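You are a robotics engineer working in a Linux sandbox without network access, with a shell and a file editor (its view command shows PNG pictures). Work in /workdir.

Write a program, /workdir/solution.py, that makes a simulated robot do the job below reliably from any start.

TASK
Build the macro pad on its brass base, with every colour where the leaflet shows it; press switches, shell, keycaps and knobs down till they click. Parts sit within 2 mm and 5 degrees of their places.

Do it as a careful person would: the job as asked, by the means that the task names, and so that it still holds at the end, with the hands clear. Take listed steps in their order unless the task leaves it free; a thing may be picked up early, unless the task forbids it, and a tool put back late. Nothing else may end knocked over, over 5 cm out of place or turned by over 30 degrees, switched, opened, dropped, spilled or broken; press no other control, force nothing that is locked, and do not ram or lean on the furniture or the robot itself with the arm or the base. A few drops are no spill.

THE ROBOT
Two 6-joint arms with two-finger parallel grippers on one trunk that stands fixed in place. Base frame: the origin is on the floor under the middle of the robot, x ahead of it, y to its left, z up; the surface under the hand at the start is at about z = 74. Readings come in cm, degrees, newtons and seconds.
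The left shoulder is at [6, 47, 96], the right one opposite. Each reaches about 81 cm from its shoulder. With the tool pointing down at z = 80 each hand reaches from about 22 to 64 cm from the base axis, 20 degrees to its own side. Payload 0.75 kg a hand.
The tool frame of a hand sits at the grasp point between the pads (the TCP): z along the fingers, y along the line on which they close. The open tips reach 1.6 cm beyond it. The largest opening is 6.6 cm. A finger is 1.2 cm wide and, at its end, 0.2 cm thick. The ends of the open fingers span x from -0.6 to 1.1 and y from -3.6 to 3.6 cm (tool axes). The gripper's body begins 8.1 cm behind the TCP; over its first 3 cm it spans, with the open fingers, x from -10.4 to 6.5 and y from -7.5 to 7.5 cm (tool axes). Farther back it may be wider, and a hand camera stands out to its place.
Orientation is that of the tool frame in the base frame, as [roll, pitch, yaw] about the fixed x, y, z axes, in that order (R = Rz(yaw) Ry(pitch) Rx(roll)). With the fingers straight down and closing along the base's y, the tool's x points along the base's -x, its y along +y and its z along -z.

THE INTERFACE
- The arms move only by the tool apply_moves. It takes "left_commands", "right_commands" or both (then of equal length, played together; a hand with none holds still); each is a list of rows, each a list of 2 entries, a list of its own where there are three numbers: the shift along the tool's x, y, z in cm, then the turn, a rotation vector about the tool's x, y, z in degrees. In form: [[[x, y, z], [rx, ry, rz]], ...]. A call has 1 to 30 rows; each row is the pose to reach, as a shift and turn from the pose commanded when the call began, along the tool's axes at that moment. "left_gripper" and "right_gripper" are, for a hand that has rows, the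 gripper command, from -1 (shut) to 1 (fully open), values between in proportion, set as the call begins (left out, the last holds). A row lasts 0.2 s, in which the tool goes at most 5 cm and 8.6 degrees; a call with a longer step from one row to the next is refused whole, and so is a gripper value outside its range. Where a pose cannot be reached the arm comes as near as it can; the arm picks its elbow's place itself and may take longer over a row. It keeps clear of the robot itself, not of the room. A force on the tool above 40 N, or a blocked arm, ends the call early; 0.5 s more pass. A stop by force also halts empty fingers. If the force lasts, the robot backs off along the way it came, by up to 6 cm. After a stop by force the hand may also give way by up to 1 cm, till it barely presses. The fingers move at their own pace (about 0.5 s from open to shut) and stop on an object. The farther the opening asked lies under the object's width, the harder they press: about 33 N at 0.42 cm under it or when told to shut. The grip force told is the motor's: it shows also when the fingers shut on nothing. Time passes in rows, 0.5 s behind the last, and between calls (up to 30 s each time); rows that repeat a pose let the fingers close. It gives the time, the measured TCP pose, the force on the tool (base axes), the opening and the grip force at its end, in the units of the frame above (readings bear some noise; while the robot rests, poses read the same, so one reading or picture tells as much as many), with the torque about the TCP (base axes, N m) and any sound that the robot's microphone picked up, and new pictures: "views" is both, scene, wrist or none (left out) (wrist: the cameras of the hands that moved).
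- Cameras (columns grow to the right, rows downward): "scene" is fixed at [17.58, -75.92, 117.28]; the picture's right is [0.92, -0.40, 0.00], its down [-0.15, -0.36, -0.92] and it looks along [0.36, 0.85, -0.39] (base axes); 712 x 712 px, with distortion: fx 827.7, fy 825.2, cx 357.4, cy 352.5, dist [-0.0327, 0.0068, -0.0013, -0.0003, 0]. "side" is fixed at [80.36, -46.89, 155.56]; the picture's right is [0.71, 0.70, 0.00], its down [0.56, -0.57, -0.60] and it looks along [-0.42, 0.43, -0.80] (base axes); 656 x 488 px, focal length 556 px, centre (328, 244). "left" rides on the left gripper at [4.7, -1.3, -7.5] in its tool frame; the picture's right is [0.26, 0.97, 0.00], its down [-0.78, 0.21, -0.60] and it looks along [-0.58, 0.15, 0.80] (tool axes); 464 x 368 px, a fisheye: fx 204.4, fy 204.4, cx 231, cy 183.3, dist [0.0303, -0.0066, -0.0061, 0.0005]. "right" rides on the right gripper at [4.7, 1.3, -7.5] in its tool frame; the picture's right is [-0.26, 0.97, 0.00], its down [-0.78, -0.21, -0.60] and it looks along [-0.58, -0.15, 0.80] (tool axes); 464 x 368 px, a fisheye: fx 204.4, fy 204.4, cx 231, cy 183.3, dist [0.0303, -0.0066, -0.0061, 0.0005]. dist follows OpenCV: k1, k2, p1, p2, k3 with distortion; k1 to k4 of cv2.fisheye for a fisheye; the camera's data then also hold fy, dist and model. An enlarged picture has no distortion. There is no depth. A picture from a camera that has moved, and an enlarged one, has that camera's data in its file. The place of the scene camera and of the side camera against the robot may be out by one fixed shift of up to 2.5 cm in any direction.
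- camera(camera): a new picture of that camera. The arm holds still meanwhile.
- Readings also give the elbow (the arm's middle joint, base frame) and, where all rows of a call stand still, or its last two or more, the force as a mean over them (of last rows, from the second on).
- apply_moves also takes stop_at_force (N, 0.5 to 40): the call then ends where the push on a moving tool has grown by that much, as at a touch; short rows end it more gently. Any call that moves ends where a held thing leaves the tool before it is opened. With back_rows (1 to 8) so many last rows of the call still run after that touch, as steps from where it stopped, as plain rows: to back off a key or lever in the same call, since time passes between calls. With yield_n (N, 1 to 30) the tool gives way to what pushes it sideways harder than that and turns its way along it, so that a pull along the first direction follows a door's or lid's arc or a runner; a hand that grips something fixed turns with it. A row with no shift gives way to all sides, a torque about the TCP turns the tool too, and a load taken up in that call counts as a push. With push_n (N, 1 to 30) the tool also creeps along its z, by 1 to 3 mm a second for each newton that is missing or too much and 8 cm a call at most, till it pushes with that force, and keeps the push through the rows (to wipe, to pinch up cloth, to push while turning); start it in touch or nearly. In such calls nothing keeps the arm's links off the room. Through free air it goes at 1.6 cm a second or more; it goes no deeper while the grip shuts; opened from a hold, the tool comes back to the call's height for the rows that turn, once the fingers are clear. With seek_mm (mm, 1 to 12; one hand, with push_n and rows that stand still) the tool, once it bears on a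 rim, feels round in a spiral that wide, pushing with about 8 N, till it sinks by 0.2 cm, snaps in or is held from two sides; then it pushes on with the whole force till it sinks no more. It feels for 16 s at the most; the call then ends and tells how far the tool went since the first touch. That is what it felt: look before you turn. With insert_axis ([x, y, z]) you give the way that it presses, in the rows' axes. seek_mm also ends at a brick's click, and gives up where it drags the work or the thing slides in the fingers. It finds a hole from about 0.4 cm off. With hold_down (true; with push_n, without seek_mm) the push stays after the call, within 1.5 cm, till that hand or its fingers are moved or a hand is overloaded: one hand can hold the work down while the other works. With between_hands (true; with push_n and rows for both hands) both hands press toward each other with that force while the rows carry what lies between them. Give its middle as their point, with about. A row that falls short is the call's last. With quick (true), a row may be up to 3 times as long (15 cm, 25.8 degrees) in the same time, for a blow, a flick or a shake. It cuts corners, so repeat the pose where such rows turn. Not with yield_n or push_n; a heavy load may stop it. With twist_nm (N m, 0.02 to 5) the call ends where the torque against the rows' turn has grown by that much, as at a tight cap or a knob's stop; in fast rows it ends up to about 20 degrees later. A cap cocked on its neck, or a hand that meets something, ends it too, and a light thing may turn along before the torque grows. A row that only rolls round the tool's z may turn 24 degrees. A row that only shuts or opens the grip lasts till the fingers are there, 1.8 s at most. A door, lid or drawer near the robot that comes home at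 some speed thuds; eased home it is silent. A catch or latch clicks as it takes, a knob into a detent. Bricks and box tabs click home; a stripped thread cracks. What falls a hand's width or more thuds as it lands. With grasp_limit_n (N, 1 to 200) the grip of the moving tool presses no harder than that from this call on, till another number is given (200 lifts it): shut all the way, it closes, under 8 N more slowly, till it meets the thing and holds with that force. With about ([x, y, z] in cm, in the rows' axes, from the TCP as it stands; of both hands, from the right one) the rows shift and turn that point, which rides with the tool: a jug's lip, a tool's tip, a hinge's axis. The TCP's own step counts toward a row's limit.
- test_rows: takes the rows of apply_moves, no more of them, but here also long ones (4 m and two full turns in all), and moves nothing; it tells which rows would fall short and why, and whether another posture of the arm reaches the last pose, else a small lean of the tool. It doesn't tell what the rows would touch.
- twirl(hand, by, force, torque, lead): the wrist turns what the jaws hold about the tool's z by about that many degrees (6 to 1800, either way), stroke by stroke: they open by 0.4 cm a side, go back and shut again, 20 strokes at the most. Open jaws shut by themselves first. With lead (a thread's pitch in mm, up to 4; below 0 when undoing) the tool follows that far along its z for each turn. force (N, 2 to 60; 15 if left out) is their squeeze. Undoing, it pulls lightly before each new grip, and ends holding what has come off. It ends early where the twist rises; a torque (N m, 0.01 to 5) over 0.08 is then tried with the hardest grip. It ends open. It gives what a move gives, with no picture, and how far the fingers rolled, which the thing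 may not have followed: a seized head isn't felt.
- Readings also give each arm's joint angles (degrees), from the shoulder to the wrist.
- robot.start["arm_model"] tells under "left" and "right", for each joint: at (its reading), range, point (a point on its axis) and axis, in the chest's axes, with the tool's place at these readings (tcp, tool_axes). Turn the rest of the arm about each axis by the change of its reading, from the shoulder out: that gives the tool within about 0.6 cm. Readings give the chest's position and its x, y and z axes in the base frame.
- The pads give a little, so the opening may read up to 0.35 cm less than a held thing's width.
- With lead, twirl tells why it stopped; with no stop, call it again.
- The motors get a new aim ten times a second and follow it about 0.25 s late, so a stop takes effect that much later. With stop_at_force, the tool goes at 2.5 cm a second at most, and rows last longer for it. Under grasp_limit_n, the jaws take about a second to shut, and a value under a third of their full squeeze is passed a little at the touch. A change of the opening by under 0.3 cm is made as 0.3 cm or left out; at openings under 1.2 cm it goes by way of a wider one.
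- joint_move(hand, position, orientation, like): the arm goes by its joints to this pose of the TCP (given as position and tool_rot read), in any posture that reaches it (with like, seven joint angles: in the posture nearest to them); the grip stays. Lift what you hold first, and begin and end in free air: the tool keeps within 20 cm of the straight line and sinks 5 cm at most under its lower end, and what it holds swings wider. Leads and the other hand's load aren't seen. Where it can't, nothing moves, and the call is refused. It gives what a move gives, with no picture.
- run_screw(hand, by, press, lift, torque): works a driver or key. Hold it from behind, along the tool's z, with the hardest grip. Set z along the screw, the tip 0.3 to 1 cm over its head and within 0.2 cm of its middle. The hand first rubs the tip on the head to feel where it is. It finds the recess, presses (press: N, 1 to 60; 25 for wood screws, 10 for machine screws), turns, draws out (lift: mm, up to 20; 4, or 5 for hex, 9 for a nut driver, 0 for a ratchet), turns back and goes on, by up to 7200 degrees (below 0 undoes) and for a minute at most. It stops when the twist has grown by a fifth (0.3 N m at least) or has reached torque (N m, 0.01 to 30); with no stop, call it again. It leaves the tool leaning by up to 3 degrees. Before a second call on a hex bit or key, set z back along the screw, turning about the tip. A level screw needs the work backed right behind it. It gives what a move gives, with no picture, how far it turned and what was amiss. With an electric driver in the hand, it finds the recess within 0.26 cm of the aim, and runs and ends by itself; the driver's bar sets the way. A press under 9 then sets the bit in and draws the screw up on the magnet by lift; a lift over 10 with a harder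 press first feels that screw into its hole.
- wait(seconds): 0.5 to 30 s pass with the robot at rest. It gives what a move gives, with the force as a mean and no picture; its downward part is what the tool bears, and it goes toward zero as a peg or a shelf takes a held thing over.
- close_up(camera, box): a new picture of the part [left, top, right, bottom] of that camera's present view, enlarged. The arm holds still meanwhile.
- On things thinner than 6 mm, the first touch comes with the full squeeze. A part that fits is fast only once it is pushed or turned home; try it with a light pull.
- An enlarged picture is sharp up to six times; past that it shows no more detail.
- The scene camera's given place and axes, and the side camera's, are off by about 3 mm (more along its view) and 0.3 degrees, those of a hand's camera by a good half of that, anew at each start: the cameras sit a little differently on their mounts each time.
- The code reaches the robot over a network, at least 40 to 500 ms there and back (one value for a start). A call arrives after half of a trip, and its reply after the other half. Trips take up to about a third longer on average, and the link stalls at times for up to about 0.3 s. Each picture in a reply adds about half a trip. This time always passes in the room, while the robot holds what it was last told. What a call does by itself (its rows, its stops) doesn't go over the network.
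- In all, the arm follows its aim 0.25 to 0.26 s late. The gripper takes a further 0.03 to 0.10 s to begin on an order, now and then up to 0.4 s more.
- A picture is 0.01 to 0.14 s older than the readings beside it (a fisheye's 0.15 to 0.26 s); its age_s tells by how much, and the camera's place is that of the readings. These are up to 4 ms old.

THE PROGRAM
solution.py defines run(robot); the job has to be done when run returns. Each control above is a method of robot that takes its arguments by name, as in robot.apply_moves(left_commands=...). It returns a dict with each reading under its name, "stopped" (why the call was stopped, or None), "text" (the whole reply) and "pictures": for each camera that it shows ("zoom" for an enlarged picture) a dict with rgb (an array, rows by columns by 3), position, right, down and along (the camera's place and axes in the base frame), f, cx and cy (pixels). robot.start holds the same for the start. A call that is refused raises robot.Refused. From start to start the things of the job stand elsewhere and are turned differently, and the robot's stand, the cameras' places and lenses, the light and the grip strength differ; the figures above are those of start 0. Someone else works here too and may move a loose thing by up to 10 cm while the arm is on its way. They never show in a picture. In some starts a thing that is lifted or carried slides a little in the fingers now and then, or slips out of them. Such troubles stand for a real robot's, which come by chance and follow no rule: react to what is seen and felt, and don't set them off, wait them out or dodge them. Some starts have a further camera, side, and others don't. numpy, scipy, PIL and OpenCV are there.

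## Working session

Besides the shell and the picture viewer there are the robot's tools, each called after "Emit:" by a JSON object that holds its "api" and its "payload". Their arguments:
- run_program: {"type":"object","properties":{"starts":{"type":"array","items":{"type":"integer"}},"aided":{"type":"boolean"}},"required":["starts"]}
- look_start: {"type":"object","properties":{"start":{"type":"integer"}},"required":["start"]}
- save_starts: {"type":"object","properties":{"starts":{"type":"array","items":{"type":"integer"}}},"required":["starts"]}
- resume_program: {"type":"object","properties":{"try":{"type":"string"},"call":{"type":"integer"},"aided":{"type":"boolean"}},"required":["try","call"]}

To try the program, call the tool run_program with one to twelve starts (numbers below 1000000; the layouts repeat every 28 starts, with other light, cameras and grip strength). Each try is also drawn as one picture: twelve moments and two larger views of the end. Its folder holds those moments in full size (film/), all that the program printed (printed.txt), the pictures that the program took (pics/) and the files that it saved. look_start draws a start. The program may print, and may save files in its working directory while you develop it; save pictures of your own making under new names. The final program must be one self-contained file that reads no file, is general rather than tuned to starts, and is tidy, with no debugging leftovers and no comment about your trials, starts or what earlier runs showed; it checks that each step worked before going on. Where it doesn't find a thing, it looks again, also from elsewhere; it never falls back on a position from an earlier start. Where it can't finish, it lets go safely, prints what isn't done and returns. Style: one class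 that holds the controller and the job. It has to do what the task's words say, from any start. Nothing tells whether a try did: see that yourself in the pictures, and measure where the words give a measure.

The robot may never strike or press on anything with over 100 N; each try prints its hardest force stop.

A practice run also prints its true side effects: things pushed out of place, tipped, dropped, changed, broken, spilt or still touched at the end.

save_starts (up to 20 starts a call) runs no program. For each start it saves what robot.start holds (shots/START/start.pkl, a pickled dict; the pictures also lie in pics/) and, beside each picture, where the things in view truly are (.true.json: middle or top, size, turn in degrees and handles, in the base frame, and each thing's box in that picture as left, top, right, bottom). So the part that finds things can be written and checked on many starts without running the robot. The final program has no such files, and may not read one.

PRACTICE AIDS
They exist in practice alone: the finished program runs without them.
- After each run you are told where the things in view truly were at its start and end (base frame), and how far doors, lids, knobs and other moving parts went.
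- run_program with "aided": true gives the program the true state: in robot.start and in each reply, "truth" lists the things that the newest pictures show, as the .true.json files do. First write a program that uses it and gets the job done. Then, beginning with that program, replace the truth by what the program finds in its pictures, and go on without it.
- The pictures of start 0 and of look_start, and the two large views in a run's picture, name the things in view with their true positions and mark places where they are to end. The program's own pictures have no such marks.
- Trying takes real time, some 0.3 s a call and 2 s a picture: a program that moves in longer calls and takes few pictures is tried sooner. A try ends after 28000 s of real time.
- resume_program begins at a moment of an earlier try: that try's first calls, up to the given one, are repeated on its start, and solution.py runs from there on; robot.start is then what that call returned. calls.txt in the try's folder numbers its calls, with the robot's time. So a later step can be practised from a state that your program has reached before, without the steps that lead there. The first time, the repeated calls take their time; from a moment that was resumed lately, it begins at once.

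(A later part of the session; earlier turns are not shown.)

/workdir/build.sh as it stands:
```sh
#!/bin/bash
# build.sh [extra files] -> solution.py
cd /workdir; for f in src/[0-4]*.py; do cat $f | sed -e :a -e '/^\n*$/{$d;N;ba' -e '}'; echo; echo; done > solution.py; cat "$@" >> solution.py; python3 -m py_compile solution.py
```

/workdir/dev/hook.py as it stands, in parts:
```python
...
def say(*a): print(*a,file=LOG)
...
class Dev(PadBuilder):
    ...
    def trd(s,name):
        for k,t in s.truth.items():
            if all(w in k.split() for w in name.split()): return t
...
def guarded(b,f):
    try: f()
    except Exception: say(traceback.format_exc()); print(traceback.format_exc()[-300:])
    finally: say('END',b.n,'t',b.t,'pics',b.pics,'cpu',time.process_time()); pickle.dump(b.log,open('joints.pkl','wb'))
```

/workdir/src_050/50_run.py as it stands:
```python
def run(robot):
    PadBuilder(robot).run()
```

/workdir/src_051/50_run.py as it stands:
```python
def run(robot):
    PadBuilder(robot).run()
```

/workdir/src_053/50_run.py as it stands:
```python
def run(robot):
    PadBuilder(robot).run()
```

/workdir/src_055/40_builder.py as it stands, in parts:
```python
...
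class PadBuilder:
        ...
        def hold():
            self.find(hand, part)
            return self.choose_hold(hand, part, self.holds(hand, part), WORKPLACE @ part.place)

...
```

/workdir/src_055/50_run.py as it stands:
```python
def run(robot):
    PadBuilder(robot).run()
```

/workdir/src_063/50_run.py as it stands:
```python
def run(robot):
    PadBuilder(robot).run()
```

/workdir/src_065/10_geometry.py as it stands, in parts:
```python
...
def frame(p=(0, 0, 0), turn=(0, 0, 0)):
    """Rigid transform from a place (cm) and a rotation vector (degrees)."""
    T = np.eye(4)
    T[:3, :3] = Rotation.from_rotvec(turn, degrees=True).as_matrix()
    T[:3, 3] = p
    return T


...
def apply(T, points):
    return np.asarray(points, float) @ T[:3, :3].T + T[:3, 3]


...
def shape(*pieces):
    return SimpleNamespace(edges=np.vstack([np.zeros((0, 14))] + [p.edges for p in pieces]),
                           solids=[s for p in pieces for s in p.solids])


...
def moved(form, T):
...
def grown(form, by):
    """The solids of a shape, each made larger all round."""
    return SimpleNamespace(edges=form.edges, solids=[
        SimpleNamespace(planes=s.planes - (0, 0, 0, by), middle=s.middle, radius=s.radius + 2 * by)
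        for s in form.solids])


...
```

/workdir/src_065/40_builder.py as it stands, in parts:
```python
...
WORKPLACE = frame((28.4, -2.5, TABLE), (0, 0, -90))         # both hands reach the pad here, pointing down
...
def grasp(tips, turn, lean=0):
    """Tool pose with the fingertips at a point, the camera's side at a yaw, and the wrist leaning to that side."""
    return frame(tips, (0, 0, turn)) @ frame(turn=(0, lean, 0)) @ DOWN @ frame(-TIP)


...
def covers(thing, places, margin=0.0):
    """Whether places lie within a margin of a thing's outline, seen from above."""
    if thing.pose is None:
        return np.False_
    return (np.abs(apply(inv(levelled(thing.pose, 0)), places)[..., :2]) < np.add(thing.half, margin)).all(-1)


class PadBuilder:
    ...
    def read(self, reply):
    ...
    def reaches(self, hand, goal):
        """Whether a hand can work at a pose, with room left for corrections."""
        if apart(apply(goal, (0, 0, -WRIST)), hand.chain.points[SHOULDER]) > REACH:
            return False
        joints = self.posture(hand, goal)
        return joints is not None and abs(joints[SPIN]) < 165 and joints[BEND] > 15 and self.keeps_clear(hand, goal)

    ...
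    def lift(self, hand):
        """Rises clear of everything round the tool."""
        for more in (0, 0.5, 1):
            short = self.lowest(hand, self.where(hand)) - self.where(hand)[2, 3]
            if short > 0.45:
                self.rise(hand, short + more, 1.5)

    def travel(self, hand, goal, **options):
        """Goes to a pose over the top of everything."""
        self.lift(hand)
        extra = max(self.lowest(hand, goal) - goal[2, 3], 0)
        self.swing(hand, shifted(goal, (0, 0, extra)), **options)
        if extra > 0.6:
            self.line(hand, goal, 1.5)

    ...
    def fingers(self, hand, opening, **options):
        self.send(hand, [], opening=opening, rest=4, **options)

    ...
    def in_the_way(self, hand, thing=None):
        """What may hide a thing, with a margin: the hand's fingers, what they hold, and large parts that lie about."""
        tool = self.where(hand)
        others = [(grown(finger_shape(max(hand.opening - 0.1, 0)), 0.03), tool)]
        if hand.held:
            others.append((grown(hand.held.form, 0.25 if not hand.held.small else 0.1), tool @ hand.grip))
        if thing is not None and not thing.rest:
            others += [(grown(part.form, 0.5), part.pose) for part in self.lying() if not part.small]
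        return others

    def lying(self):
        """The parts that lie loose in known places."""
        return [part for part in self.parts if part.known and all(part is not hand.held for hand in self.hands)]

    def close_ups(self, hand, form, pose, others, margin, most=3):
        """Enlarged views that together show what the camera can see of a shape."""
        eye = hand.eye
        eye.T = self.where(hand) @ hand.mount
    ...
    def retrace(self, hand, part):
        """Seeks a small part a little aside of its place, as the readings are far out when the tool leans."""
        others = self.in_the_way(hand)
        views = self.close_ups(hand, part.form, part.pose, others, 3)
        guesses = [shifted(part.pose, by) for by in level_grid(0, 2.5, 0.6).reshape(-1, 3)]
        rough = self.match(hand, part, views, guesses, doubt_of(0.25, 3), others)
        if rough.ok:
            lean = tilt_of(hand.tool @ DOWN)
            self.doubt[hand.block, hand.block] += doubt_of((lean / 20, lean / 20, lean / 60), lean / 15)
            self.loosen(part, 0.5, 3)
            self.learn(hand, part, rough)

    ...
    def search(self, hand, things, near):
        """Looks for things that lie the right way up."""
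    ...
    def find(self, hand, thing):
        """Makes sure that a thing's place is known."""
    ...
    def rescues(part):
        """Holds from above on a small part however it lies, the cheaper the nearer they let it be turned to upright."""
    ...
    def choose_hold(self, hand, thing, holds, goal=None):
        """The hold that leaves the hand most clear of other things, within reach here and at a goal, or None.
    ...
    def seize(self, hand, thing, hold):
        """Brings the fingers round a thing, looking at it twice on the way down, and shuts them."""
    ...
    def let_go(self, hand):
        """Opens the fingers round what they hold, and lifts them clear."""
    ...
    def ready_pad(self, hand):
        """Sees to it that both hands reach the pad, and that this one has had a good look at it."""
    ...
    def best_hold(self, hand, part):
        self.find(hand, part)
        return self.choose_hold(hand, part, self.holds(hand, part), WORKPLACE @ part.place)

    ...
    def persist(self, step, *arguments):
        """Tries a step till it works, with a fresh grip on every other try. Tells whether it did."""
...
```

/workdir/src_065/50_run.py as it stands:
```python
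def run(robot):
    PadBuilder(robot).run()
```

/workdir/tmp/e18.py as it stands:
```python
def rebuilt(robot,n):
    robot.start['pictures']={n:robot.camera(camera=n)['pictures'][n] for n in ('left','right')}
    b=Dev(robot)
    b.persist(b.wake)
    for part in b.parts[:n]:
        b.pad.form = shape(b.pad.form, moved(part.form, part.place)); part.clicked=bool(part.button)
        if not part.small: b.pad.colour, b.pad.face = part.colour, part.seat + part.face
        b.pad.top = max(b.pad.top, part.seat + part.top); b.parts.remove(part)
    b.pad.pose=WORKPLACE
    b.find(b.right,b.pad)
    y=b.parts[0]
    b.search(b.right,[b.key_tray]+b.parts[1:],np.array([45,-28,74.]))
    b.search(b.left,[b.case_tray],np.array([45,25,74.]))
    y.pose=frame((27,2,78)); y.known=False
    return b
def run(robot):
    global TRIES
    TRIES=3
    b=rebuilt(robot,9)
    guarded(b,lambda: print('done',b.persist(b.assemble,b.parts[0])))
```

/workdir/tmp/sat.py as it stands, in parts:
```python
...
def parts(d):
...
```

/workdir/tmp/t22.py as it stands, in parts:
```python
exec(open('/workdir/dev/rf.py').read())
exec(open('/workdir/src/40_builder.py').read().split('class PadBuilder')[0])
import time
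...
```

```bash
cd /workdir && d=$(ls -d runs/07*_start334 | tail -1) && echo $d && cut -c1-190 $d/log.txt | tail -70
```

```text
runs/071_start334
    err [-0.43  0.43  0.24  0.5 ] tilt 1.0/0 hand [ 0.01  0.01 -0.02  0.77  1.25 -0.01]
[17] v6 confirm green keycap [ 50.31 -32.72  74.46   0.33   0.59 -91.87] d [-0.3   0.05  0.06  0.86  0.62 -1.89] 0.80 e48 0.0s 
    err [-0.36  0.37  0.07  0.13] tilt 0.6/0 hand [ 0.    0.01 -0.02  0.7   1.19 -0.01]
[19] v7 confirm black key tray [ 50.4  -32.74  73.92   0.31   0.84 -91.92] d [ 0.09  0.05 -0.08  0.89  0.95  0.46] 0.83 e355 0.1s 
    err [-0.25  0.34 -0.    0.08] tilt 0.0/0 hand [ 0.    0.01 -0.02  0.61  1.1  -0.01]
[19] > look_out left [45. 25. 74.]
[24] v8 confirm black case tray [ 47.53  22.94  73.21   3.09  -1.7  -88.91] d [ 0.08 -0.31 -0.79  3.08 -1.72  0.83] 0.64 e404 0.3s 
[24] v9 confirm black case tray [  47.29   21.76   73.83    3.02   -1.78 -179.24] d [-0.16 -1.49 -0.17  3.01 -1.79  0.59] 0.24 e-6 0.3s NO
    err [-0.14  0.12 -0.    0.1 ] tilt 0.0/0 hand [ 0.01  0.01  0.53 -3.22 -0.16  0.06]
== assemble yellow keycap: call 24 t 1303
[24] > assemble yellow keycap
  [24] > lies_ready right yellow keycap
    [24] > track_down right yellow keycap [27.  2. 78.]
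      [24] > look_out right [27.  2. 74.]
      [28] > look_out right [23.49  3.69 74.  ]
      [32] v10 examine yellow keycap [  23.55    3.65   75.11 -177.91  -26.01    8.32] d [ 0.    0.   -0.    0.08  0.03  0.02] 0.85 e158 0.1s 
  [32] > ready_pad right
    [35] v11 measure brass base [ 27.53  -2.14  73.92  -0.55   0.58 -89.09] d [ 0.23 -0.11 -0.08 -0.55  0.59 -0.03] 0.64 e576 0.3s 
    [35] v12 measure brass base [ 27.52  -2.14  73.92  -0.58   0.91 -89.08] d [-0.01 -0.    0.   -0.03  0.33 -0.  ] 0.64 e584 1.5s 
        err [-0.37  0.28 -0.   -0.89] tilt 0.0/0 hand [-0.13  0.    0.06  0.33  0.4  -1.81]
    [38] v13 measure brass base [ 27.53  -2.09  73.98  -0.14   0.44 -90.88] d [ 0.   -0.07 -0.02 -0.14  0.44  0.01] 0.62 e589 0.2s 
    [38] v14 measure brass base [ 27.52  -2.09  73.98  -0.18   0.77 -90.88] d [-0.01 -0.    0.   -0.04  0.33 -0.  ] 0.63 e596 1.5s 
        err [-0.2   0.28 -0.   -1.43] tilt 0.0/0 hand [-0.02  0.04  0.08  0.02  0.12 -2.36]
  [38] > fetch right yellow keycap
    [47] > seize right yellow keycap hold [  -0.      0.      0.69 -179.97    0.     -0.  ] cost 0.56
      [50] v15 measure yellow keycap [  23.84    3.93   75.11 -178.46  -18.95    6.06] d [ 0.18  0.15 -0.05 -0.07  0.25  0.09] 0.60 e124 0.1s 
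      [50] v16 measure yellow keycap [  23.84    3.93   75.1  -178.57  -19.16    6.12] d [-0.    0.   -0.01 -0.15  0.21  0.06] 0.60 e123 0.4s 
          err [-0.1   0.42  1.13 -2.09] tilt 177.9/180 hand [-0.08  0.02  0.11 -0.03  0.07 -2.5 ]
      [53] lower 3 (np.float64(1.5550000000000002), 0.2) [-0.02 -0.13  1.47  0.23 -0.06 -0.13] [-0.2 -1.  -0.1] 3.02
      [54] v17 measure yellow keycap [  23.8     3.86   75.11 -178.46  -18.79    6.  ] d [ 0.01 -0.06 -0.03 -0.   -0.03  0.09] 0.44 e82 0.1s NO
      [54] v18 measure yellow keycap [  23.8     3.86   75.11 -178.56  -19.05    6.09] d [-0.    0.   -0.   -0.13 -0.04  0.08] 0.44 e82 0.7s NO
      [54] TROUBLE in seize: the yellow keycap isn't where it was 
[54] > recover
== assemble yellow keycap: call 57 t 1350
[57] > assemble yellow keycap
  [57] > lies_ready right yellow keycap
    [57] > track_down right yellow keycap [23.8   3.92 75.13]
      [57] > look_out right [23.8   3.92 74.  ]
      [60] > look_out right [23.93  4.05 74.  ]
      [64] v19 examine yellow keycap [  23.66    3.86   75.21 -178.02  -18.83    6.03] d [ 0.    0.   -0.01  0.25  0.04  0.03] 0.86 e160 0.1s 
  [64] > ready_pad right
  [64] > fetch right yellow keycap
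    [73] > seize right yellow keycap hold [ -0.     0.     0.69 179.99  -0.    -0.  ] cost 0.56
      [76] v20 measure yellow keycap [  23.78    3.92   75.13 -178.24  -18.62    5.96] d [ 0.12  0.06 -0.08 -0.16 -0.35 -0.08] 0.59 e120 0.3s 
      [76] v21 measure yellow keycap [  23.78    3.92   75.13 -178.61  -18.74    5.99] d [ 0.    0.    0.01 -0.34 -0.45  0.02] 0.59 e120 0.7s 
          err [-0.14  0.41  1.2  -2.12] tilt 178.4/180 hand [-0.09  0.01  0.18 -0.03 -0.06 -2.58]
      [79] lower 3 (np.float64(1.5550000000000002), 0.2) [ 0.04  0.02  1.56  0.16 -0.17 -0.08] [0.7 0.  1.4] 3.02
      [80] v22 measure yellow keycap [  23.74    3.9    75.19 -178.28  -18.42    5.89] d [-0.02 -0.02 -0.01 -0.14 -0.22  0.01] 0.47 e94 0.1s NO
      [80] v23 measure yellow keycap [  23.74    3.9    75.19 -178.46  -18.48    5.91] d [-0.   -0.    0.   -0.15 -0.41  0.01] 0.47 e95 0.5s NO
      [80] TROUBLE in seize: the yellow keycap isn't where it was 
[80] > recover
== assemble yellow keycap: call 83 t 1390
[83] > assemble yellow keycap
  [83] > lies_ready right yellow keycap
    [83] > track_down right yellow keycap [23.76  3.91 75.2 ]
      [83] > look_out right [23.76  3.91 74.  ]
      [86] > look_out right [24.02  4.04 74.  ]
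      [90] v24 examine yellow keycap [ 23.63   3.88  75.29 -19.14 178.97  96.11] d [-0.   -0.    0.   -0.01 -0.01 -0.02] 0.86 e161 0.1s 
  [90] > ready_pad right
  [90] > fetch right yellow keycap
    [99] > seize right yellow keycap hold [ -0.    -0.     0.69   0.   180.    90.  ] cost 0.51
      [102] v25 measure yellow keycap [ 23.76   3.91  75.2  -18.74 178.37  96.  ] d [ 0.12  0.03 -0.09 -0.03 -0.64 -0.12] 0.58 e116 0.3s 
      [102] v26 measure yellow keycap [ 23.76   3.91  75.2  -18.46 177.3   95.95] d [-0.   -0.    0.01 -0.16 -1.12 -0.07] 0.59 e118 0.6s 
          err [-0.15  0.41  1.27 87.96] tilt 178.8/180 hand [-0.11  0.    0.24 -0.11 -0.19 -2.63]
      [105] lower 3 (np.float64(1.5550000000000002), 0.2) [-0.1  -0.14  1.54 -0.51  0.2   0.21] [-1.5 -2.1  0. ] 3.02
      [106] v27 measure yellow keycap [ 23.72   3.88  75.24 -18.42 177.83  95.92] d [-0.03 -0.02 -0.02 -0.07 -0.48 -0.04] 0.46 e89 0.1s NO
      [106] v28 measure yellow keycap [ 23.72   3.88  75.25 -17.95 176.53  95.82] d [-0.01 -0.    0.01  0.11 -1.34 -0.12] 0.46 e92 0.5s NO
      [106] TROUBLE in seize: the yellow keycap isn't where it was 
[106] > recover
END 109 t 1428.3 pics 34 cpu 44.823656289
```

```bash
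cd /workdir && diff -rq src src_065; python3 - <<'E'
p='src/40_builder.py'
s=open(p).read()
old='''        """What may hide a thing, with a margin: the hand's fingers, what they hold, and large parts that lie about."""
'''
new='''        """What may hide a thing, with a margin: the hand's fingers, what they hold, and large things round it."""
'''
assert old in s; s=s.replace(old,new)
old='''            others += [(grown(part.form, 0.5), part.pose) for part in self.lying() if not part.small]
        return others
'''
new='''            others += [(grown(part.form, 0.5), part.pose) for part in self.lying() if not part.small]
        elif thing is not None and self.beside_pad(thing):
            others.append((grown(self.pad.form, 0.1), self.pad.pose))
        return others

    def beside_pad(self, part):
        """Whether a small part lies on the table close to the pad."""
        middle = apply(part.pose, (0, 0, part.top / 2))
        return part.small and covers(self.pad, middle, 4) and not covers(self.pad, middle)
'''
assert old in s; s=s.replace(old,new)
old='''        others = self.in_the_way(hand)
        views = self.close_ups(hand, part.form, part.pose, others, 3)
'''
new='''        others = self.in_the_way(hand, part)
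        views = self.close_ups(hand, part.form, part.pose, others, 3)
'''
assert old in s; s=s.replace(old,new)
open(p,'w').write(s)
E
grep -n "in_the_way(hand, " src/40_builder.py; ./build.sh dev/hook.py tmp/e18.py
```

```text
479:        (effect, doubt), others = self.expect(hand, thing), self.in_the_way(hand, thing)
510:        others = self.in_the_way(hand, part)
580:        prior, others = self.expect(hand, thing)[1], self.in_the_way(hand, thing)
```

Emit:
{"api": "resume_program", "payload": {"try": "069_start334", "call": 862, "aided": true}}

```text
start 334: the program ran to its end; ended at 1722 s after 262 calls; force stops 0; side effects: none; picture: runs/072_start334/film.png
truly, at the start (base frame, cm): green pad board middle [57.2, 26.2, 76.4], turned 87.0 degrees; silver pad plate middle [63.1, 21.5, 75.4], turned -90.0 degrees; cream pad shell middle [46.9, 21.5, 76.0], turned -90.0 degrees; teal pad switch middle [56.0, -37.4, 75.8], turned -92.0 degrees; orange pad switch middle [56.3, -24.8, 75.8], turned -92.0 degrees; purple pad switch middle [55.9, -41.6, 75.8], turned -92.0 degrees; pink pad switch middle [56.2, -29.0, 75.8], turned -92.0 degrees; white pad switch middle [56.1, -33.2, 75.8], turned -92.0 degrees; red pad keycap middle [51.2, -28.7, 75.0], turned -92.0 degrees; yellow pad keycap middle [50.9, -41.9, 75.0], turned -92.0 degrees; green pad keycap middle [51.1, -33.1, 75.0], turned -92.0 degrees; blue pad keycap middle [51.4, -24.3, 75.0], turned -92.0 degrees; grey pad keycap middle [51.0, -37.5, 75.0], turned -92.0 degrees; gold pad knob middle [46.0, -36.4, 75.1], turned -92.0 degrees; silver pad knob middle [46.2, -29.4, 75.1], turned -92.0 degrees; black key parts tray middle [51.1, -33.1, 74.7], turned -92.0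 degrees
truly, at the end (base frame, cm): green pad board middle [27.9, -2.3, 76.7], turned -90.0 degrees; silver pad plate middle [27.9, -2.3, 76.0], turned -90.0 degrees; cream pad shell middle [27.9, -2.3, 75.9], turned -90.0 degrees; orange pad switch middle [27.9, 2.2, 76.3], turned -90.0 degrees; purple pad switch middle [27.9, 0.3, 76.3], turned -90.0 degrees; pink pad switch middle [27.9, -1.7, 76.3], turned -90.0 degrees; white pad switch middle [27.9, -3.6, 76.3], turned -90.0 degrees; red pad keycap middle [27.9, 4.1, 77.3], turned -90.0 degrees; yellow pad keycap middle [27.9, 2.2, 77.3], turned 0.0 degrees; green pad keycap middle [50.7, -33.1, 75.0], turned -92.0 degrees; blue pad keycap middle [51.0, -24.3, 75.0], turned -92.0 degrees; grey pad keycap middle [50.5, -37.5, 75.0], turned -92.0 degrees; gold pad knob middle [45.5, -36.4, 75.1], turned -92.0 degrees; silver pad knob middle [45.8, -29.4, 75.1], turned -92.0 degrees; brass pad base middle [27.9, -2.3, 75.1], turned -90.0 degrees; black case parts tray middle [47.1, 21.6, 74.7], turned -89.0 degrees
done True
```

```bash
cd /workdir && d=$(ls -d runs/07*_start334 | tail -1) && echo $d && grep -n "" $d/log.txt | cut -c1-190 | sed -n '/== assemble/,$p' | head -90
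```

```text
runs/072_start334
21:== assemble yellow keycap: call 24 t 1304
22:[24] > assemble yellow keycap
23:  [24] > lies_ready right yellow keycap
24:    [24] > track_down right yellow keycap [27.  2. 78.]
25:      [24] > look_out right [27.  2. 74.]
26:      [28] > look_out right [23.49  3.69 74.  ]
27:      [32] v10 examine yellow keycap [  23.56    3.66   75.14 -177.93  -25.99    8.31] d [ 0.    0.   -0.   -0.03  0.31  0.05] 0.85 e157 0.1s 
28:  [32] > ready_pad right
29:    [35] v11 measure brass base [ 27.58  -2.15  73.97  -0.65   0.58 -89.1 ] d [ 0.25 -0.1  -0.03 -0.65  0.58 -0.06] 0.63 e568 0.3s 
30:    [35] v12 measure brass base [ 27.55  -2.16  73.97  -0.72   1.09 -89.1 ] d [-0.02 -0.    0.   -0.07  0.51 -0.01] 0.65 e586 2.3s 
31:        err [-0.34  0.27  0.   -0.99] tilt 0.0/0 hand [-0.14 -0.02  0.06  0.3   0.34 -1.89]
32:    [38] v13 measure brass base [ 27.54  -2.1   73.97  -0.14   0.39 -91.  ] d [-0.02 -0.07 -0.03 -0.14  0.39 -0.01] 0.62 e590 0.3s 
33:    [38] v14 measure brass base [ 27.52  -2.1   73.98  -0.17   0.89 -91.  ] d [-0.02 -0.    0.   -0.03  0.5  -0.  ] 0.63 e594 2.2s 
34:        err [-0.17  0.23 -0.   -1.41] tilt 0.0/0 hand [-0.01 -0.02  0.09  0.03  0.08 -2.3 ]
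35:  [38] > fetch right yellow keycap
36:    [46] > seize right yellow keycap hold [  -0.      0.      0.69 -179.96    0.     -0.  ] cost 0.54
37:      [49] v15 measure yellow keycap [  23.86    3.89   75.13 -178.39  -19.13    6.12] d [ 0.19  0.14 -0.03 -0.08  0.32  0.13] 0.74 e140 0.1s 
38:      [49] v16 measure yellow keycap [  23.85    3.89   75.11 -178.37  -19.55    6.25] d [-0.    0.   -0.02 -0.11  0.98  0.13] 0.74 e141 0.5s 
39:          err [-0.09  0.38  1.15 -2.  ] tilt 177.9/180 hand [-0.06 -0.03  0.1  -0.02  0.03 -2.41]
40:      [52] lower 3 (np.float64(1.5550000000000002), 0.2) [-0.06  0.01  1.47  0.59 -0.29 -0.03] [0.7 1.6 0.9] 3.02
41:      [53] v17 measure yellow keycap [  23.79    3.87   75.12 -178.37  -18.81    6.02] d [-0.02 -0.01 -0.02  0.02 -0.01  0.02] 0.65 e123 0.1s 
42:      [53] v18 measure yellow keycap [  23.79    3.87   75.11 -178.37  -18.99    6.07] d [-0.    0.   -0.01 -0.05  0.39  0.06] 0.65 e122 0.6s 
43:          err [-0.09  0.38  1.14 -1.93] tilt 177.9/180 hand [-0.04 -0.02  0.12  0.03  0.08 -2.35]
44:      [61] lower 8 (0, 0.08) [-0.18 -0.03 -0.05  0.52  0.2  -0.25] [-3.2 -6.1  0.5] 3.02
45:      [70] lower 8 (0, 0.08) [-0.19  0.05 -0.24  0.64  0.02  0.05] [-3.8 -3.6  1.3] 3.02
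46:      [79] lower 8 (0, 0.08) [-0.09  0.04 -0.09  0.55 -0.09 -0.04] [-6.8 -3.4  4. ] 3.02
47:        grip 1.73 [-5.  -2.8  4.6]
48:    [80] > put_down right
49:      [94] lower 8 (0.8, 0.05) [-0.09 -0.    0.58  0.09  0.12  0.29] [ 0.3 -0.7  0.6] 1.73
50:      [104] lower 9 (0.8, 0.05) [-0.01 -0.04  0.72  0.39 -0.3   0.03] [-1.4 -1.8  1.6] 1.73
51:      [107] lower 3 (0, 0.2) [-0.07 -0.01 -0.07  0.45 -0.06  0.27] [ 0.  -2.3  2.4] 1.73
52:      [107] > let_go right
53:   MOVED 109 yellow pad keycap [35.8, -10.0, 75.1] -159.0 -> [36.5, -9.7, 74.6] -159.0 tilt 180 [74.0, 75.1]
54:  [110] > track_down right yellow keycap [ 34.42 -10.15  75.23]
55:    [110] > look_out right [ 34.42 -10.15  74.  ]
56:    [113] > look_out right [36.76 -9.37 74.  ]
57:    [116] v19 examine yellow keycap [ 36.36  -9.45  75.3  -59.63 168.07 109.55] d [-0.   -0.    0.    0.06  0.01  0.  ] 0.84 e156 0.1s 
58:  [116] > fetch right yellow keycap
59:    [116] > seize right yellow keycap hold [  -0.01    0.      0.89 -177.9     0.    180.  ] cost 0.38
60:      [119] v20 measure yellow keycap [ 36.32  -9.46  75.24 -59.45 168.23 109.48] d [-0.04 -0.   -0.06 -0.55 -0.12 -0.07] 0.89 e204 0.1s 
61:      [119] v21 measure yellow keycap [ 36.32  -9.45  75.24 -59.55 168.65 109.45] d [-0.    0.    0.   -1.22  0.   -0.02] 0.90 e206 0.4s 
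62:          err [ -0.17   0.25   1.29 268.49] tilt 177.3/180 hand [-0.02 -0.01  0.15  0.11 -0.06 -2.32]
63:      [122] lower 3 (np.float64(1.5550000000000002), 0.2) [-0.07 -0.15  1.56  0.06 -0.07  0.08] [-0.2  0.2  0.6] 3.02
64:      [123] v22 measure yellow keycap [ 36.32  -9.47  75.27 -59.5  168.19 109.49] d [-0.01 -0.02 -0.02 -0.42 -0.09  0.  ] 0.88 e251 0.1s 
65:      [123] v23 measure yellow keycap [ 36.32  -9.47  75.27 -59.57 168.31 109.5 ] d [ 0.    0.   -0.   -0.2   0.07  0.01] 0.88 e251 0.5s 
66:          err [ -0.18   0.27   1.29 268.54] tilt 177.7/180 hand [-0.02  0.02  0.16  0.16 -0.03 -2.27]
67:      [127] lower 4 (0, 0.08) [ 0.02 -0.08  0.01  0.46 -0.28 -0.02] [1.9 1.4 0.4] 3.02
68:        grip 1.73 [-1.4 -2.3  0.5]
69:    [128] > put_down right
70:      [134] lower 3 (0.8, 0.05) [-0.02 -0.    0.87 -0.21  0.02 -0.08] [-5.3 -3.3  1.8] 1.73
71:      [136] lower 2 (0, 0.2) [-0.11 -0.07 -0.05 -0.27  0.04  0.19] [-5.  -2.   2.2] 1.73
72:      [136] > let_go right
73:   MOVED 138 yellow pad keycap [35.1, -10.3, 75.0] -107.0 -> [34.2, -10.0, 74.6] -105.0 tilt 180 [74.0, 75.1]
74:  [139] > track_down right yellow keycap [ 35.65 -10.36  75.15]
75:    [139] > look_out right [ 35.65 -10.36  74.  ]
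76:    [142] > look_out right [34.35 -9.58 74.  ]
77:    [145] v24 examine yellow keycap [  34.06   -9.72   75.38  -52.44 -171.37   72.98] d [-0.   -0.    0.   -0.   -0.01 -0.02] 0.87 e166 0.1s 
78:  [145] > fetch right yellow keycap
79:    [145] > seize right yellow keycap hold [  -0.01    0.      0.89 -173.37    0.    180.  ] cost 0.32
80:      [148] v25 measure yellow keycap [  34.01   -9.72   75.04  -53.21 -171.27   72.74] d [-0.05 -0.   -0.34  0.15 -0.18 -0.25] 0.90 e205 0.1s 
81:      [148] v26 measure yellow keycap [ 34.01  -9.72  75.02  53.29 171.66  72.76] d [-0.   -0.   -0.02 -0.87 -0.68  0.  ] 0.91 e205 0.7s 
82:          err [ -0.17   0.26   1.35 177.9 ] tilt 178.6/180 hand [-0.02  0.01  0.39 -0.02  0.23 -2.12]
83:      [151] lower 3 (np.float64(1.5550000000000002), 0.2) [0.   0.11 1.61 0.19 0.18 0.07] [-0.2 -0.4  1.5] 3.02
84:      [152] v27 measure yellow keycap [  33.98   -9.78   75.38  -52.91 -171.82   72.88] d [-0.05 -0.05  0.03 -0.21 -0.4  -0.03] 0.90 e264 0.0s 
85:      [152] v28 measure yellow keycap [ 33.98  -9.78  75.37  52.82 171.57  72.89] d [-0.    0.   -0.01 -0.74 -0.5  -0.  ] 0.90 e265 0.4s 
86:          err [ -0.19   0.24   1.36 178.35] tilt 178.9/180 hand [-0.    0.03  0.37  0.25  0.57 -1.64]
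87:      [156] lower 4 (0, 0.08) [-0.02  0.04  0.03 -0.16  0.14  0.19] [-3.3 -4.2  1.9] 3.02
88:        grip 1.73 [-0.5 -0.9  4.2]
89:    [157] > put_down right
90:      [167] lower 5 (0.8, 0.05) [-0.05 -0.05  0.83  1.36 -0.35  0.04] [ 0.4  2.3 -0.7] 1.73
91:      [171] lower 4 (0, 0.2) [-0.01 -0.19  0.05  1.65 -0.36 -0.07] [-0.2 -2.   1.7] 1.73
92:      [171] > let_go right
93:  [174] > track_down right yellow keycap [ 34.2  -10.45  75.06]
94:    [174] > look_out right [ 34.2  -10.45  74.  ]
95:    [178] > look_out right [35.89 -9.8  74.  ]
96:    [181] v29 examine yellow keycap [  35.06  -10.06   75.04 -131.93  -44.3    18.23] d [ 0.    0.   -0.   -0.02 -0.02  0.04] 0.77 e123 0.1s 
97:  [181] > fetch right yellow keycap
98:    [181] > seize right yellow keycap hold [-0.29  0.    0.65  0.   71.78  0.  ] cost -0.08
99:      [184] v30 measure yellow keycap [  34.98  -10.12   74.7  -132.39  -39.15   15.3 ] d [-0.08 -0.06 -0.34  0.37  0.24 -0.91] 0.71 e124 0.1s 
100:      [184] v31 measure yellow keycap [  34.98  -10.12   74.69 -132.4   -38.5    14.91] d [-0.    0.   -0.01  0.06  0.03 -0.08] 0.71 e124 0.3s 
101:          err [ -0.69   0.08   1.   176.97] tilt 101.8/102 hand [-0.01  0.04  0.18 -0.12  0.2  -1.09]
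102:      [188] lower 4 (np.float64(1.5550000000000002), 0.2) [ 0.1   0.07  1.49 -0.22  0.28  0.26] [-1.2 -0.8  1.5] 2.92
103:      [189] v32 measure yellow keycap [  35.    -10.15   74.79 -131.95  -42.64   17.21] d [-0.02 -0.03 -0.   -0.04 -0.07 -0.01] 0.64 e129 0.1s 
104:      [189] v33 measure yellow keycap [  35.    -10.15   74.79 -131.96  -42.79   17.32] d [-0.   -0.   -0.   -0.02 -0.01 -0.  ] 0.64 e129 0.3s 
105:          err [ -0.69   0.06   1.   177.7 ] tilt 102.0/102 hand [ 0.01  0.05  0.18 -0.13  0.38 -1.07]
106:      [192] lower 3 (0, 0.08) [ 0.01  0.   -0.01 -0.25  0.31 -0.08] [-1.  -2.   0.7] 2.92
107:        grip 1.73 [-0.3 -0.6  2.6]
108:    [193] > put_down right
109:      [204] lower 7 (0.8, 0.05) [-0.   -0.03  0.81  1.21 -0.37  0.18] [-0.1 -0.5  0.4] 1.73
110:      [208] lower 4 (0, 0.2) [-0.   -0.13 -0.03  1.53 -0.68  0.3 ] [-1.1 -1.7  1.4] 1.73
```

```bash
cd /workdir && cat > tmp/e19.py <<'E'
def rebuilt(robot,n):
    robot.start['pictures']={n:robot.camera(camera=n)['pictures'][n] for n in ('left','right')}
    b=Dev(robot)
    b.persist(b.wake)
    for part in b.parts[:n]:
        b.pad.form = shape(b.pad.form, moved(part.form, part.place)); part.clicked=bool(part.button)
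        if not part.small: b.pad.colour, b.pad.face = part.colour, part.seat + part.face
        b.pad.top = max(b.pad.top, part.seat + part.top); b.parts.remove(part)
    b.pad.pose=WORKPLACE
    b.find(b.right,b.pad)
    y=b.parts[0]
    b.search(b.right,[b.key_tray]+b.parts[1:],np.array([45,-28,74.]))
    b.search(b.left,[b.case_tray],np.array([45,25,74.]))
    y.pose=frame((27,2,78)); y.known=False
    return b
def run(robot):
    global TRIES,SEARCHES
    TRIES,SEARCHES=4,1
    b=rebuilt(robot,9); r=np.random.default_rng(SEED); hand=b.right; t0=time.time()
    def take(part):
        if hand.held: return
        b.find(hand,part); b.ready_pad(hand)
        b.seize(hand,part,b.best_hold(hand,part) or b.choose_hold(hand,part,b.rescues(part)))
        b.lift(hand)
    def drop(part):
        for _ in range(30):
            p=apply(b.pad.pose,(r.uniform(-8,7),r.choice([-1,-1,1])*r.uniform(2.2,3.4),b.pad.top+r.uniform(.3,1.2)))
            goal=grasp(p,0)
            if b.reaches(hand,goal): break
        b.travel(hand,goal); say(f'[{b.n}] LETGO {part.name}',p)
        b.fingers(hand,hand.hold.width+.6); b.let_go(hand); part.known=False; part.source=None
    def f():
        for part in list(b.parts):
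            if not b.persist(take,part): print('first take failed',part.name); continue
            for k in range(3):
                if time.time()-t0>LIMIT: return
                drop(part); ok=b.persist(take,part); t=b.trd(part.name)
                print('RESULT',part.name,ok,b.n,*([] if ok else [t['centre'],t['tilt']]))
                if not ok: break
            if hand.held:
                spot=(33+4*(b.parts.index(part)%2),-18-5*(b.parts.index(part)//2),75.5)
                b.persist(lambda: (b.travel(hand,grasp(spot,0)),b.let_go(hand))); part.known=False
    guarded(b,f)
SEED,LIMIT=1,1300
E
./build.sh dev/hook.py tmp/e19.py
```

```text
(no output)
```

Emit:
{"api": "resume_program", "payload": {"try": "069_start334", "call": 862, "aided": true}}

```text
start 334: the program ran to its end; ended at 3589 s after 1046 calls; force stops 0; side effects: mp key grey on the floor; mp knob gold is still touched; picture: runs/073_start334/film.png
truly, at the start (base frame, cm): green pad board middle [57.2, 26.2, 76.4], turned 87.0 degrees; silver pad plate middle [63.1, 21.5, 75.4], turned -90.0 degrees; cream pad shell middle [46.9, 21.5, 76.0], turned -90.0 degrees; teal pad switch middle [56.0, -37.4, 75.8], turned -92.0 degrees; orange pad switch middle [56.3, -24.8, 75.8], turned -92.0 degrees; purple pad switch middle [55.9, -41.6, 75.8], turned -92.0 degrees; pink pad switch middle [56.2, -29.0, 75.8], turned -92.0 degrees; white pad switch middle [56.1, -33.2, 75.8], turned -92.0 degrees; red pad keycap middle [51.2, -28.7, 75.0], turned -92.0 degrees; yellow pad keycap middle [50.9, -41.9, 75.0], turned -92.0 degrees; green pad keycap middle [51.1, -33.1, 75.0], turned -92.0 degrees; blue pad keycap middle [51.4, -24.3, 75.0], turned -92.0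 degrees; grey pad keycap middle [51.0, -37.5, 75.0], turned -92.0 degrees; gold pad knob middle [46.0, -36.4, 75.1], turned -92.0 degrees; silver pad knob middle [46.2, -29.4, 75.1], turned -92.0 degrees; black key parts tray middle [51.1, -33.1, 74.7], turned -92.0 degrees
truly, at the end (base frame, cm): green pad board middle [28.1, -2.3, 76.7], turned -89.0 degrees; silver pad plate middle [28.2, -2.3, 76.0], turned -89.0 degrees; cream pad shell middle [28.2, -2.3, 75.9], turned -88.0 degrees; teal pad switch middle [28.1, 4.1, 76.3], turned -89.0 degrees; orange pad switch middle [28.1, 2.2, 76.3], turned -89.0 degrees; purple pad switch middle [28.1, 0.3, 76.3], turned -89.0 degrees; pink pad switch middle [28.1, -1.6, 76.3], turned -89.0 degrees; white pad switch middle [28.2, -3.5, 76.3], turned -89.0 degrees; red pad keycap middle [28.1, 4.1, 77.3], turned -89.0 degrees; yellow pad keycap middle [32.7, -18.0, 74.6], turned 94.0 degrees; green pad keycap middle [21.5, 0.9, 74.6], turned -150.0 degrees; blue pad keycap middle [21.7, 4.6, 74.6], turned 115.0 degrees; grey pad keycap middle [34.0, -3.2, 0.6], turned 91.0 degrees; gold pad knob middle [45.6, -36.5, 77.4], turned -92.0 degrees; silver pad knob middle [45.8, -29.4, 75.1], turned -92.0 degrees; black key parts tray middle [50.7, -33.1, 74.7], turned -92.0 degrees
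RESULT yellow keycap True 98
RESULT yellow keycap True 125
RESULT yellow keycap True 153
RESULT green keycap True 230
Try 1: the green keycap is out of reach.
Try 2: the green keycap is out of reach.
Try 3: the green keycap is out of reach.
Try 4: the green keycap is out of reach.
RESULT green keycap False 427 [21.7, 1.0, 74.6] 180
RESULT blue keycap True 486
Try 1: the blue keycap is out of reach.
Try 2: the blue keycap is out of reach.
Try 3: the blue keycap is out of reach.
Try 4: the blue keycap is out of reach.
RESULT blue keycap False 654 [21.7, 4.6, 74.6] 0
Try 1: the grey keycap is nowhere to be seen.
RESULT grey keycap False 1028 [34.0, -3.2, 0.6] 180
```

```bash
cd /workdir && d=$(ls -d runs/07*_start334 | tail -1) && echo $d && grep -n "LETGO\|TROUBLE\|MOVED\|> seize\|  grip " $d/log.txt | cut -c1-170 | head -150
```

```text
runs/073_start334
32:[47] > seize right yellow keycap hold [  -0.      0.      0.69 -179.97    0.     -0.  ] cost 0.56
42:    grip 1.73 [-2.1  0.4  9.4]
43:[71] LETGO yellow keycap [30.13 -1.81 79.09]
50:[80] > seize right yellow keycap hold [  -0.      0.      0.69 -173.31    0.    180.  ] cost 0.38
60:    grip 1.76 [-2.9 -2.1  4. ]
61:[101] LETGO yellow keycap [30.53  1.17 78.98]
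68:[110] > seize right yellow keycap hold [0.   0.   0.22 0.   0.   0.  ] cost -0.25
76:    grip 1.73 [-2.7 -3.7  0.1]
77:[127] LETGO yellow keycap [25.58 -0.21 78.91]
84:[139] > seize right yellow keycap hold [0.   0.   0.22 0.   0.   0.  ] cost -0.25
92:    grip 1.73 [-0.3  0.4  0.2]
94:   MOVED 157 yellow pad keycap [33.2, -18.1, 75.3] 91.0 -> [32.7, -18.0, 74.6] 94.0 tilt 0 [74.0, 75.1]
96:[158] > seize right green keycap hold [0.   0.   0.22 0.   0.   0.  ] cost -0.24
104:    grip 1.73 [-1.2 -0.3  0.7]
105:[173] LETGO green keycap [25.14 -2.16 78.94]
112:[193] > seize right green keycap hold [  -0.29    0.      0.65 -139.27    0.    180.  ] cost 0.42
123:    grip 1.73 [-4.2  0.2  6.8]
124:[233] LETGO green keycap [25.42  1.27 78.6 ]
151:[331] > seize right green keycap
152:  [331] TROUBLE in seize: the green keycap is out of reach 
155:[363] > seize right green keycap
156:  [363] TROUBLE in seize: the green keycap is out of reach 
159:[395] > seize right green keycap
160:  [395] TROUBLE in seize: the green keycap is out of reach 
163:[427] > seize right green keycap
164:  [427] TROUBLE in seize: the green keycap is out of reach 
167:[427] > seize right blue keycap hold [0.   0.   0.22 0.   0.   0.  ] cost -0.25
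176:    grip 1.73 [-0.2  0.  -0.9]
177:[456] LETGO blue keycap [25.16  2.72 78.91]
185:[468] > seize right blue keycap hold [  0.     0.     0.22   0.     0.   -90.  ] cost -0.10
193:    grip 1.73 [-1.5 -1.4  2.1]
194:[489] LETGO blue keycap [24.33  1.56 79.1 ]
204:[546] > seize right blue keycap
205:  [546] TROUBLE in seize: the blue keycap is out of reach 
208:[582] > seize right blue keycap
209:  [582] TROUBLE in seize: the blue keycap is out of reach 
212:[618] > seize right blue keycap
213:  [618] TROUBLE in seize: the blue keycap is out of reach 
216:[654] > seize right blue keycap
217:  [654] TROUBLE in seize: the blue keycap is out of reach 
220:[654] > seize right grey keycap hold [0.   0.   0.22 0.   0.   0.  ] cost -0.25
229:    grip 1.73 [-0.4  0.3 -0.2]
230:[679] LETGO grey keycap [24.87 -5.13 78.48]
466:[1028] > seize right gold knob hold [0.   0.   0.55 0.   0.   0.  ] cost -0.24
474:    grip 1.8 [-0.4 -0.3  0.7]
```

```bash
cd /workdir && ./build.sh src/50_run.py && cp solution.py final_074.py && rm -rf src_074 && cp -r src src_074 && diff final_065.py final_074.py; awk 'length>120' solution.py | wc -l; grep -n "truth\|open(\|pickle" solution.py
```

```text
1099c1099
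<         """What may hide a thing, with a margin: the hand's fingers, what they hold, and large parts that lie about."""
---
>         """What may hide a thing, with a margin: the hand's fingers, what they hold, and large things round it."""
1105a1106,1107
>         elif thing is not None and self.beside_pad(thing):
>             others.append((grown(self.pad.form, 0.1), self.pad.pose))
1107a1110,1114
>     def beside_pad(self, part):
>         """Whether a small part lies on the table close to the pad."""
>         middle = apply(part.pose, (0, 0, part.top / 2))
>         return part.small and covers(self.pad, middle, 4) and not covers(self.pad, middle)
> 
1223c1230
<         others = self.in_the_way(hand)
---
>         others = self.in_the_way(hand, part)
0
```

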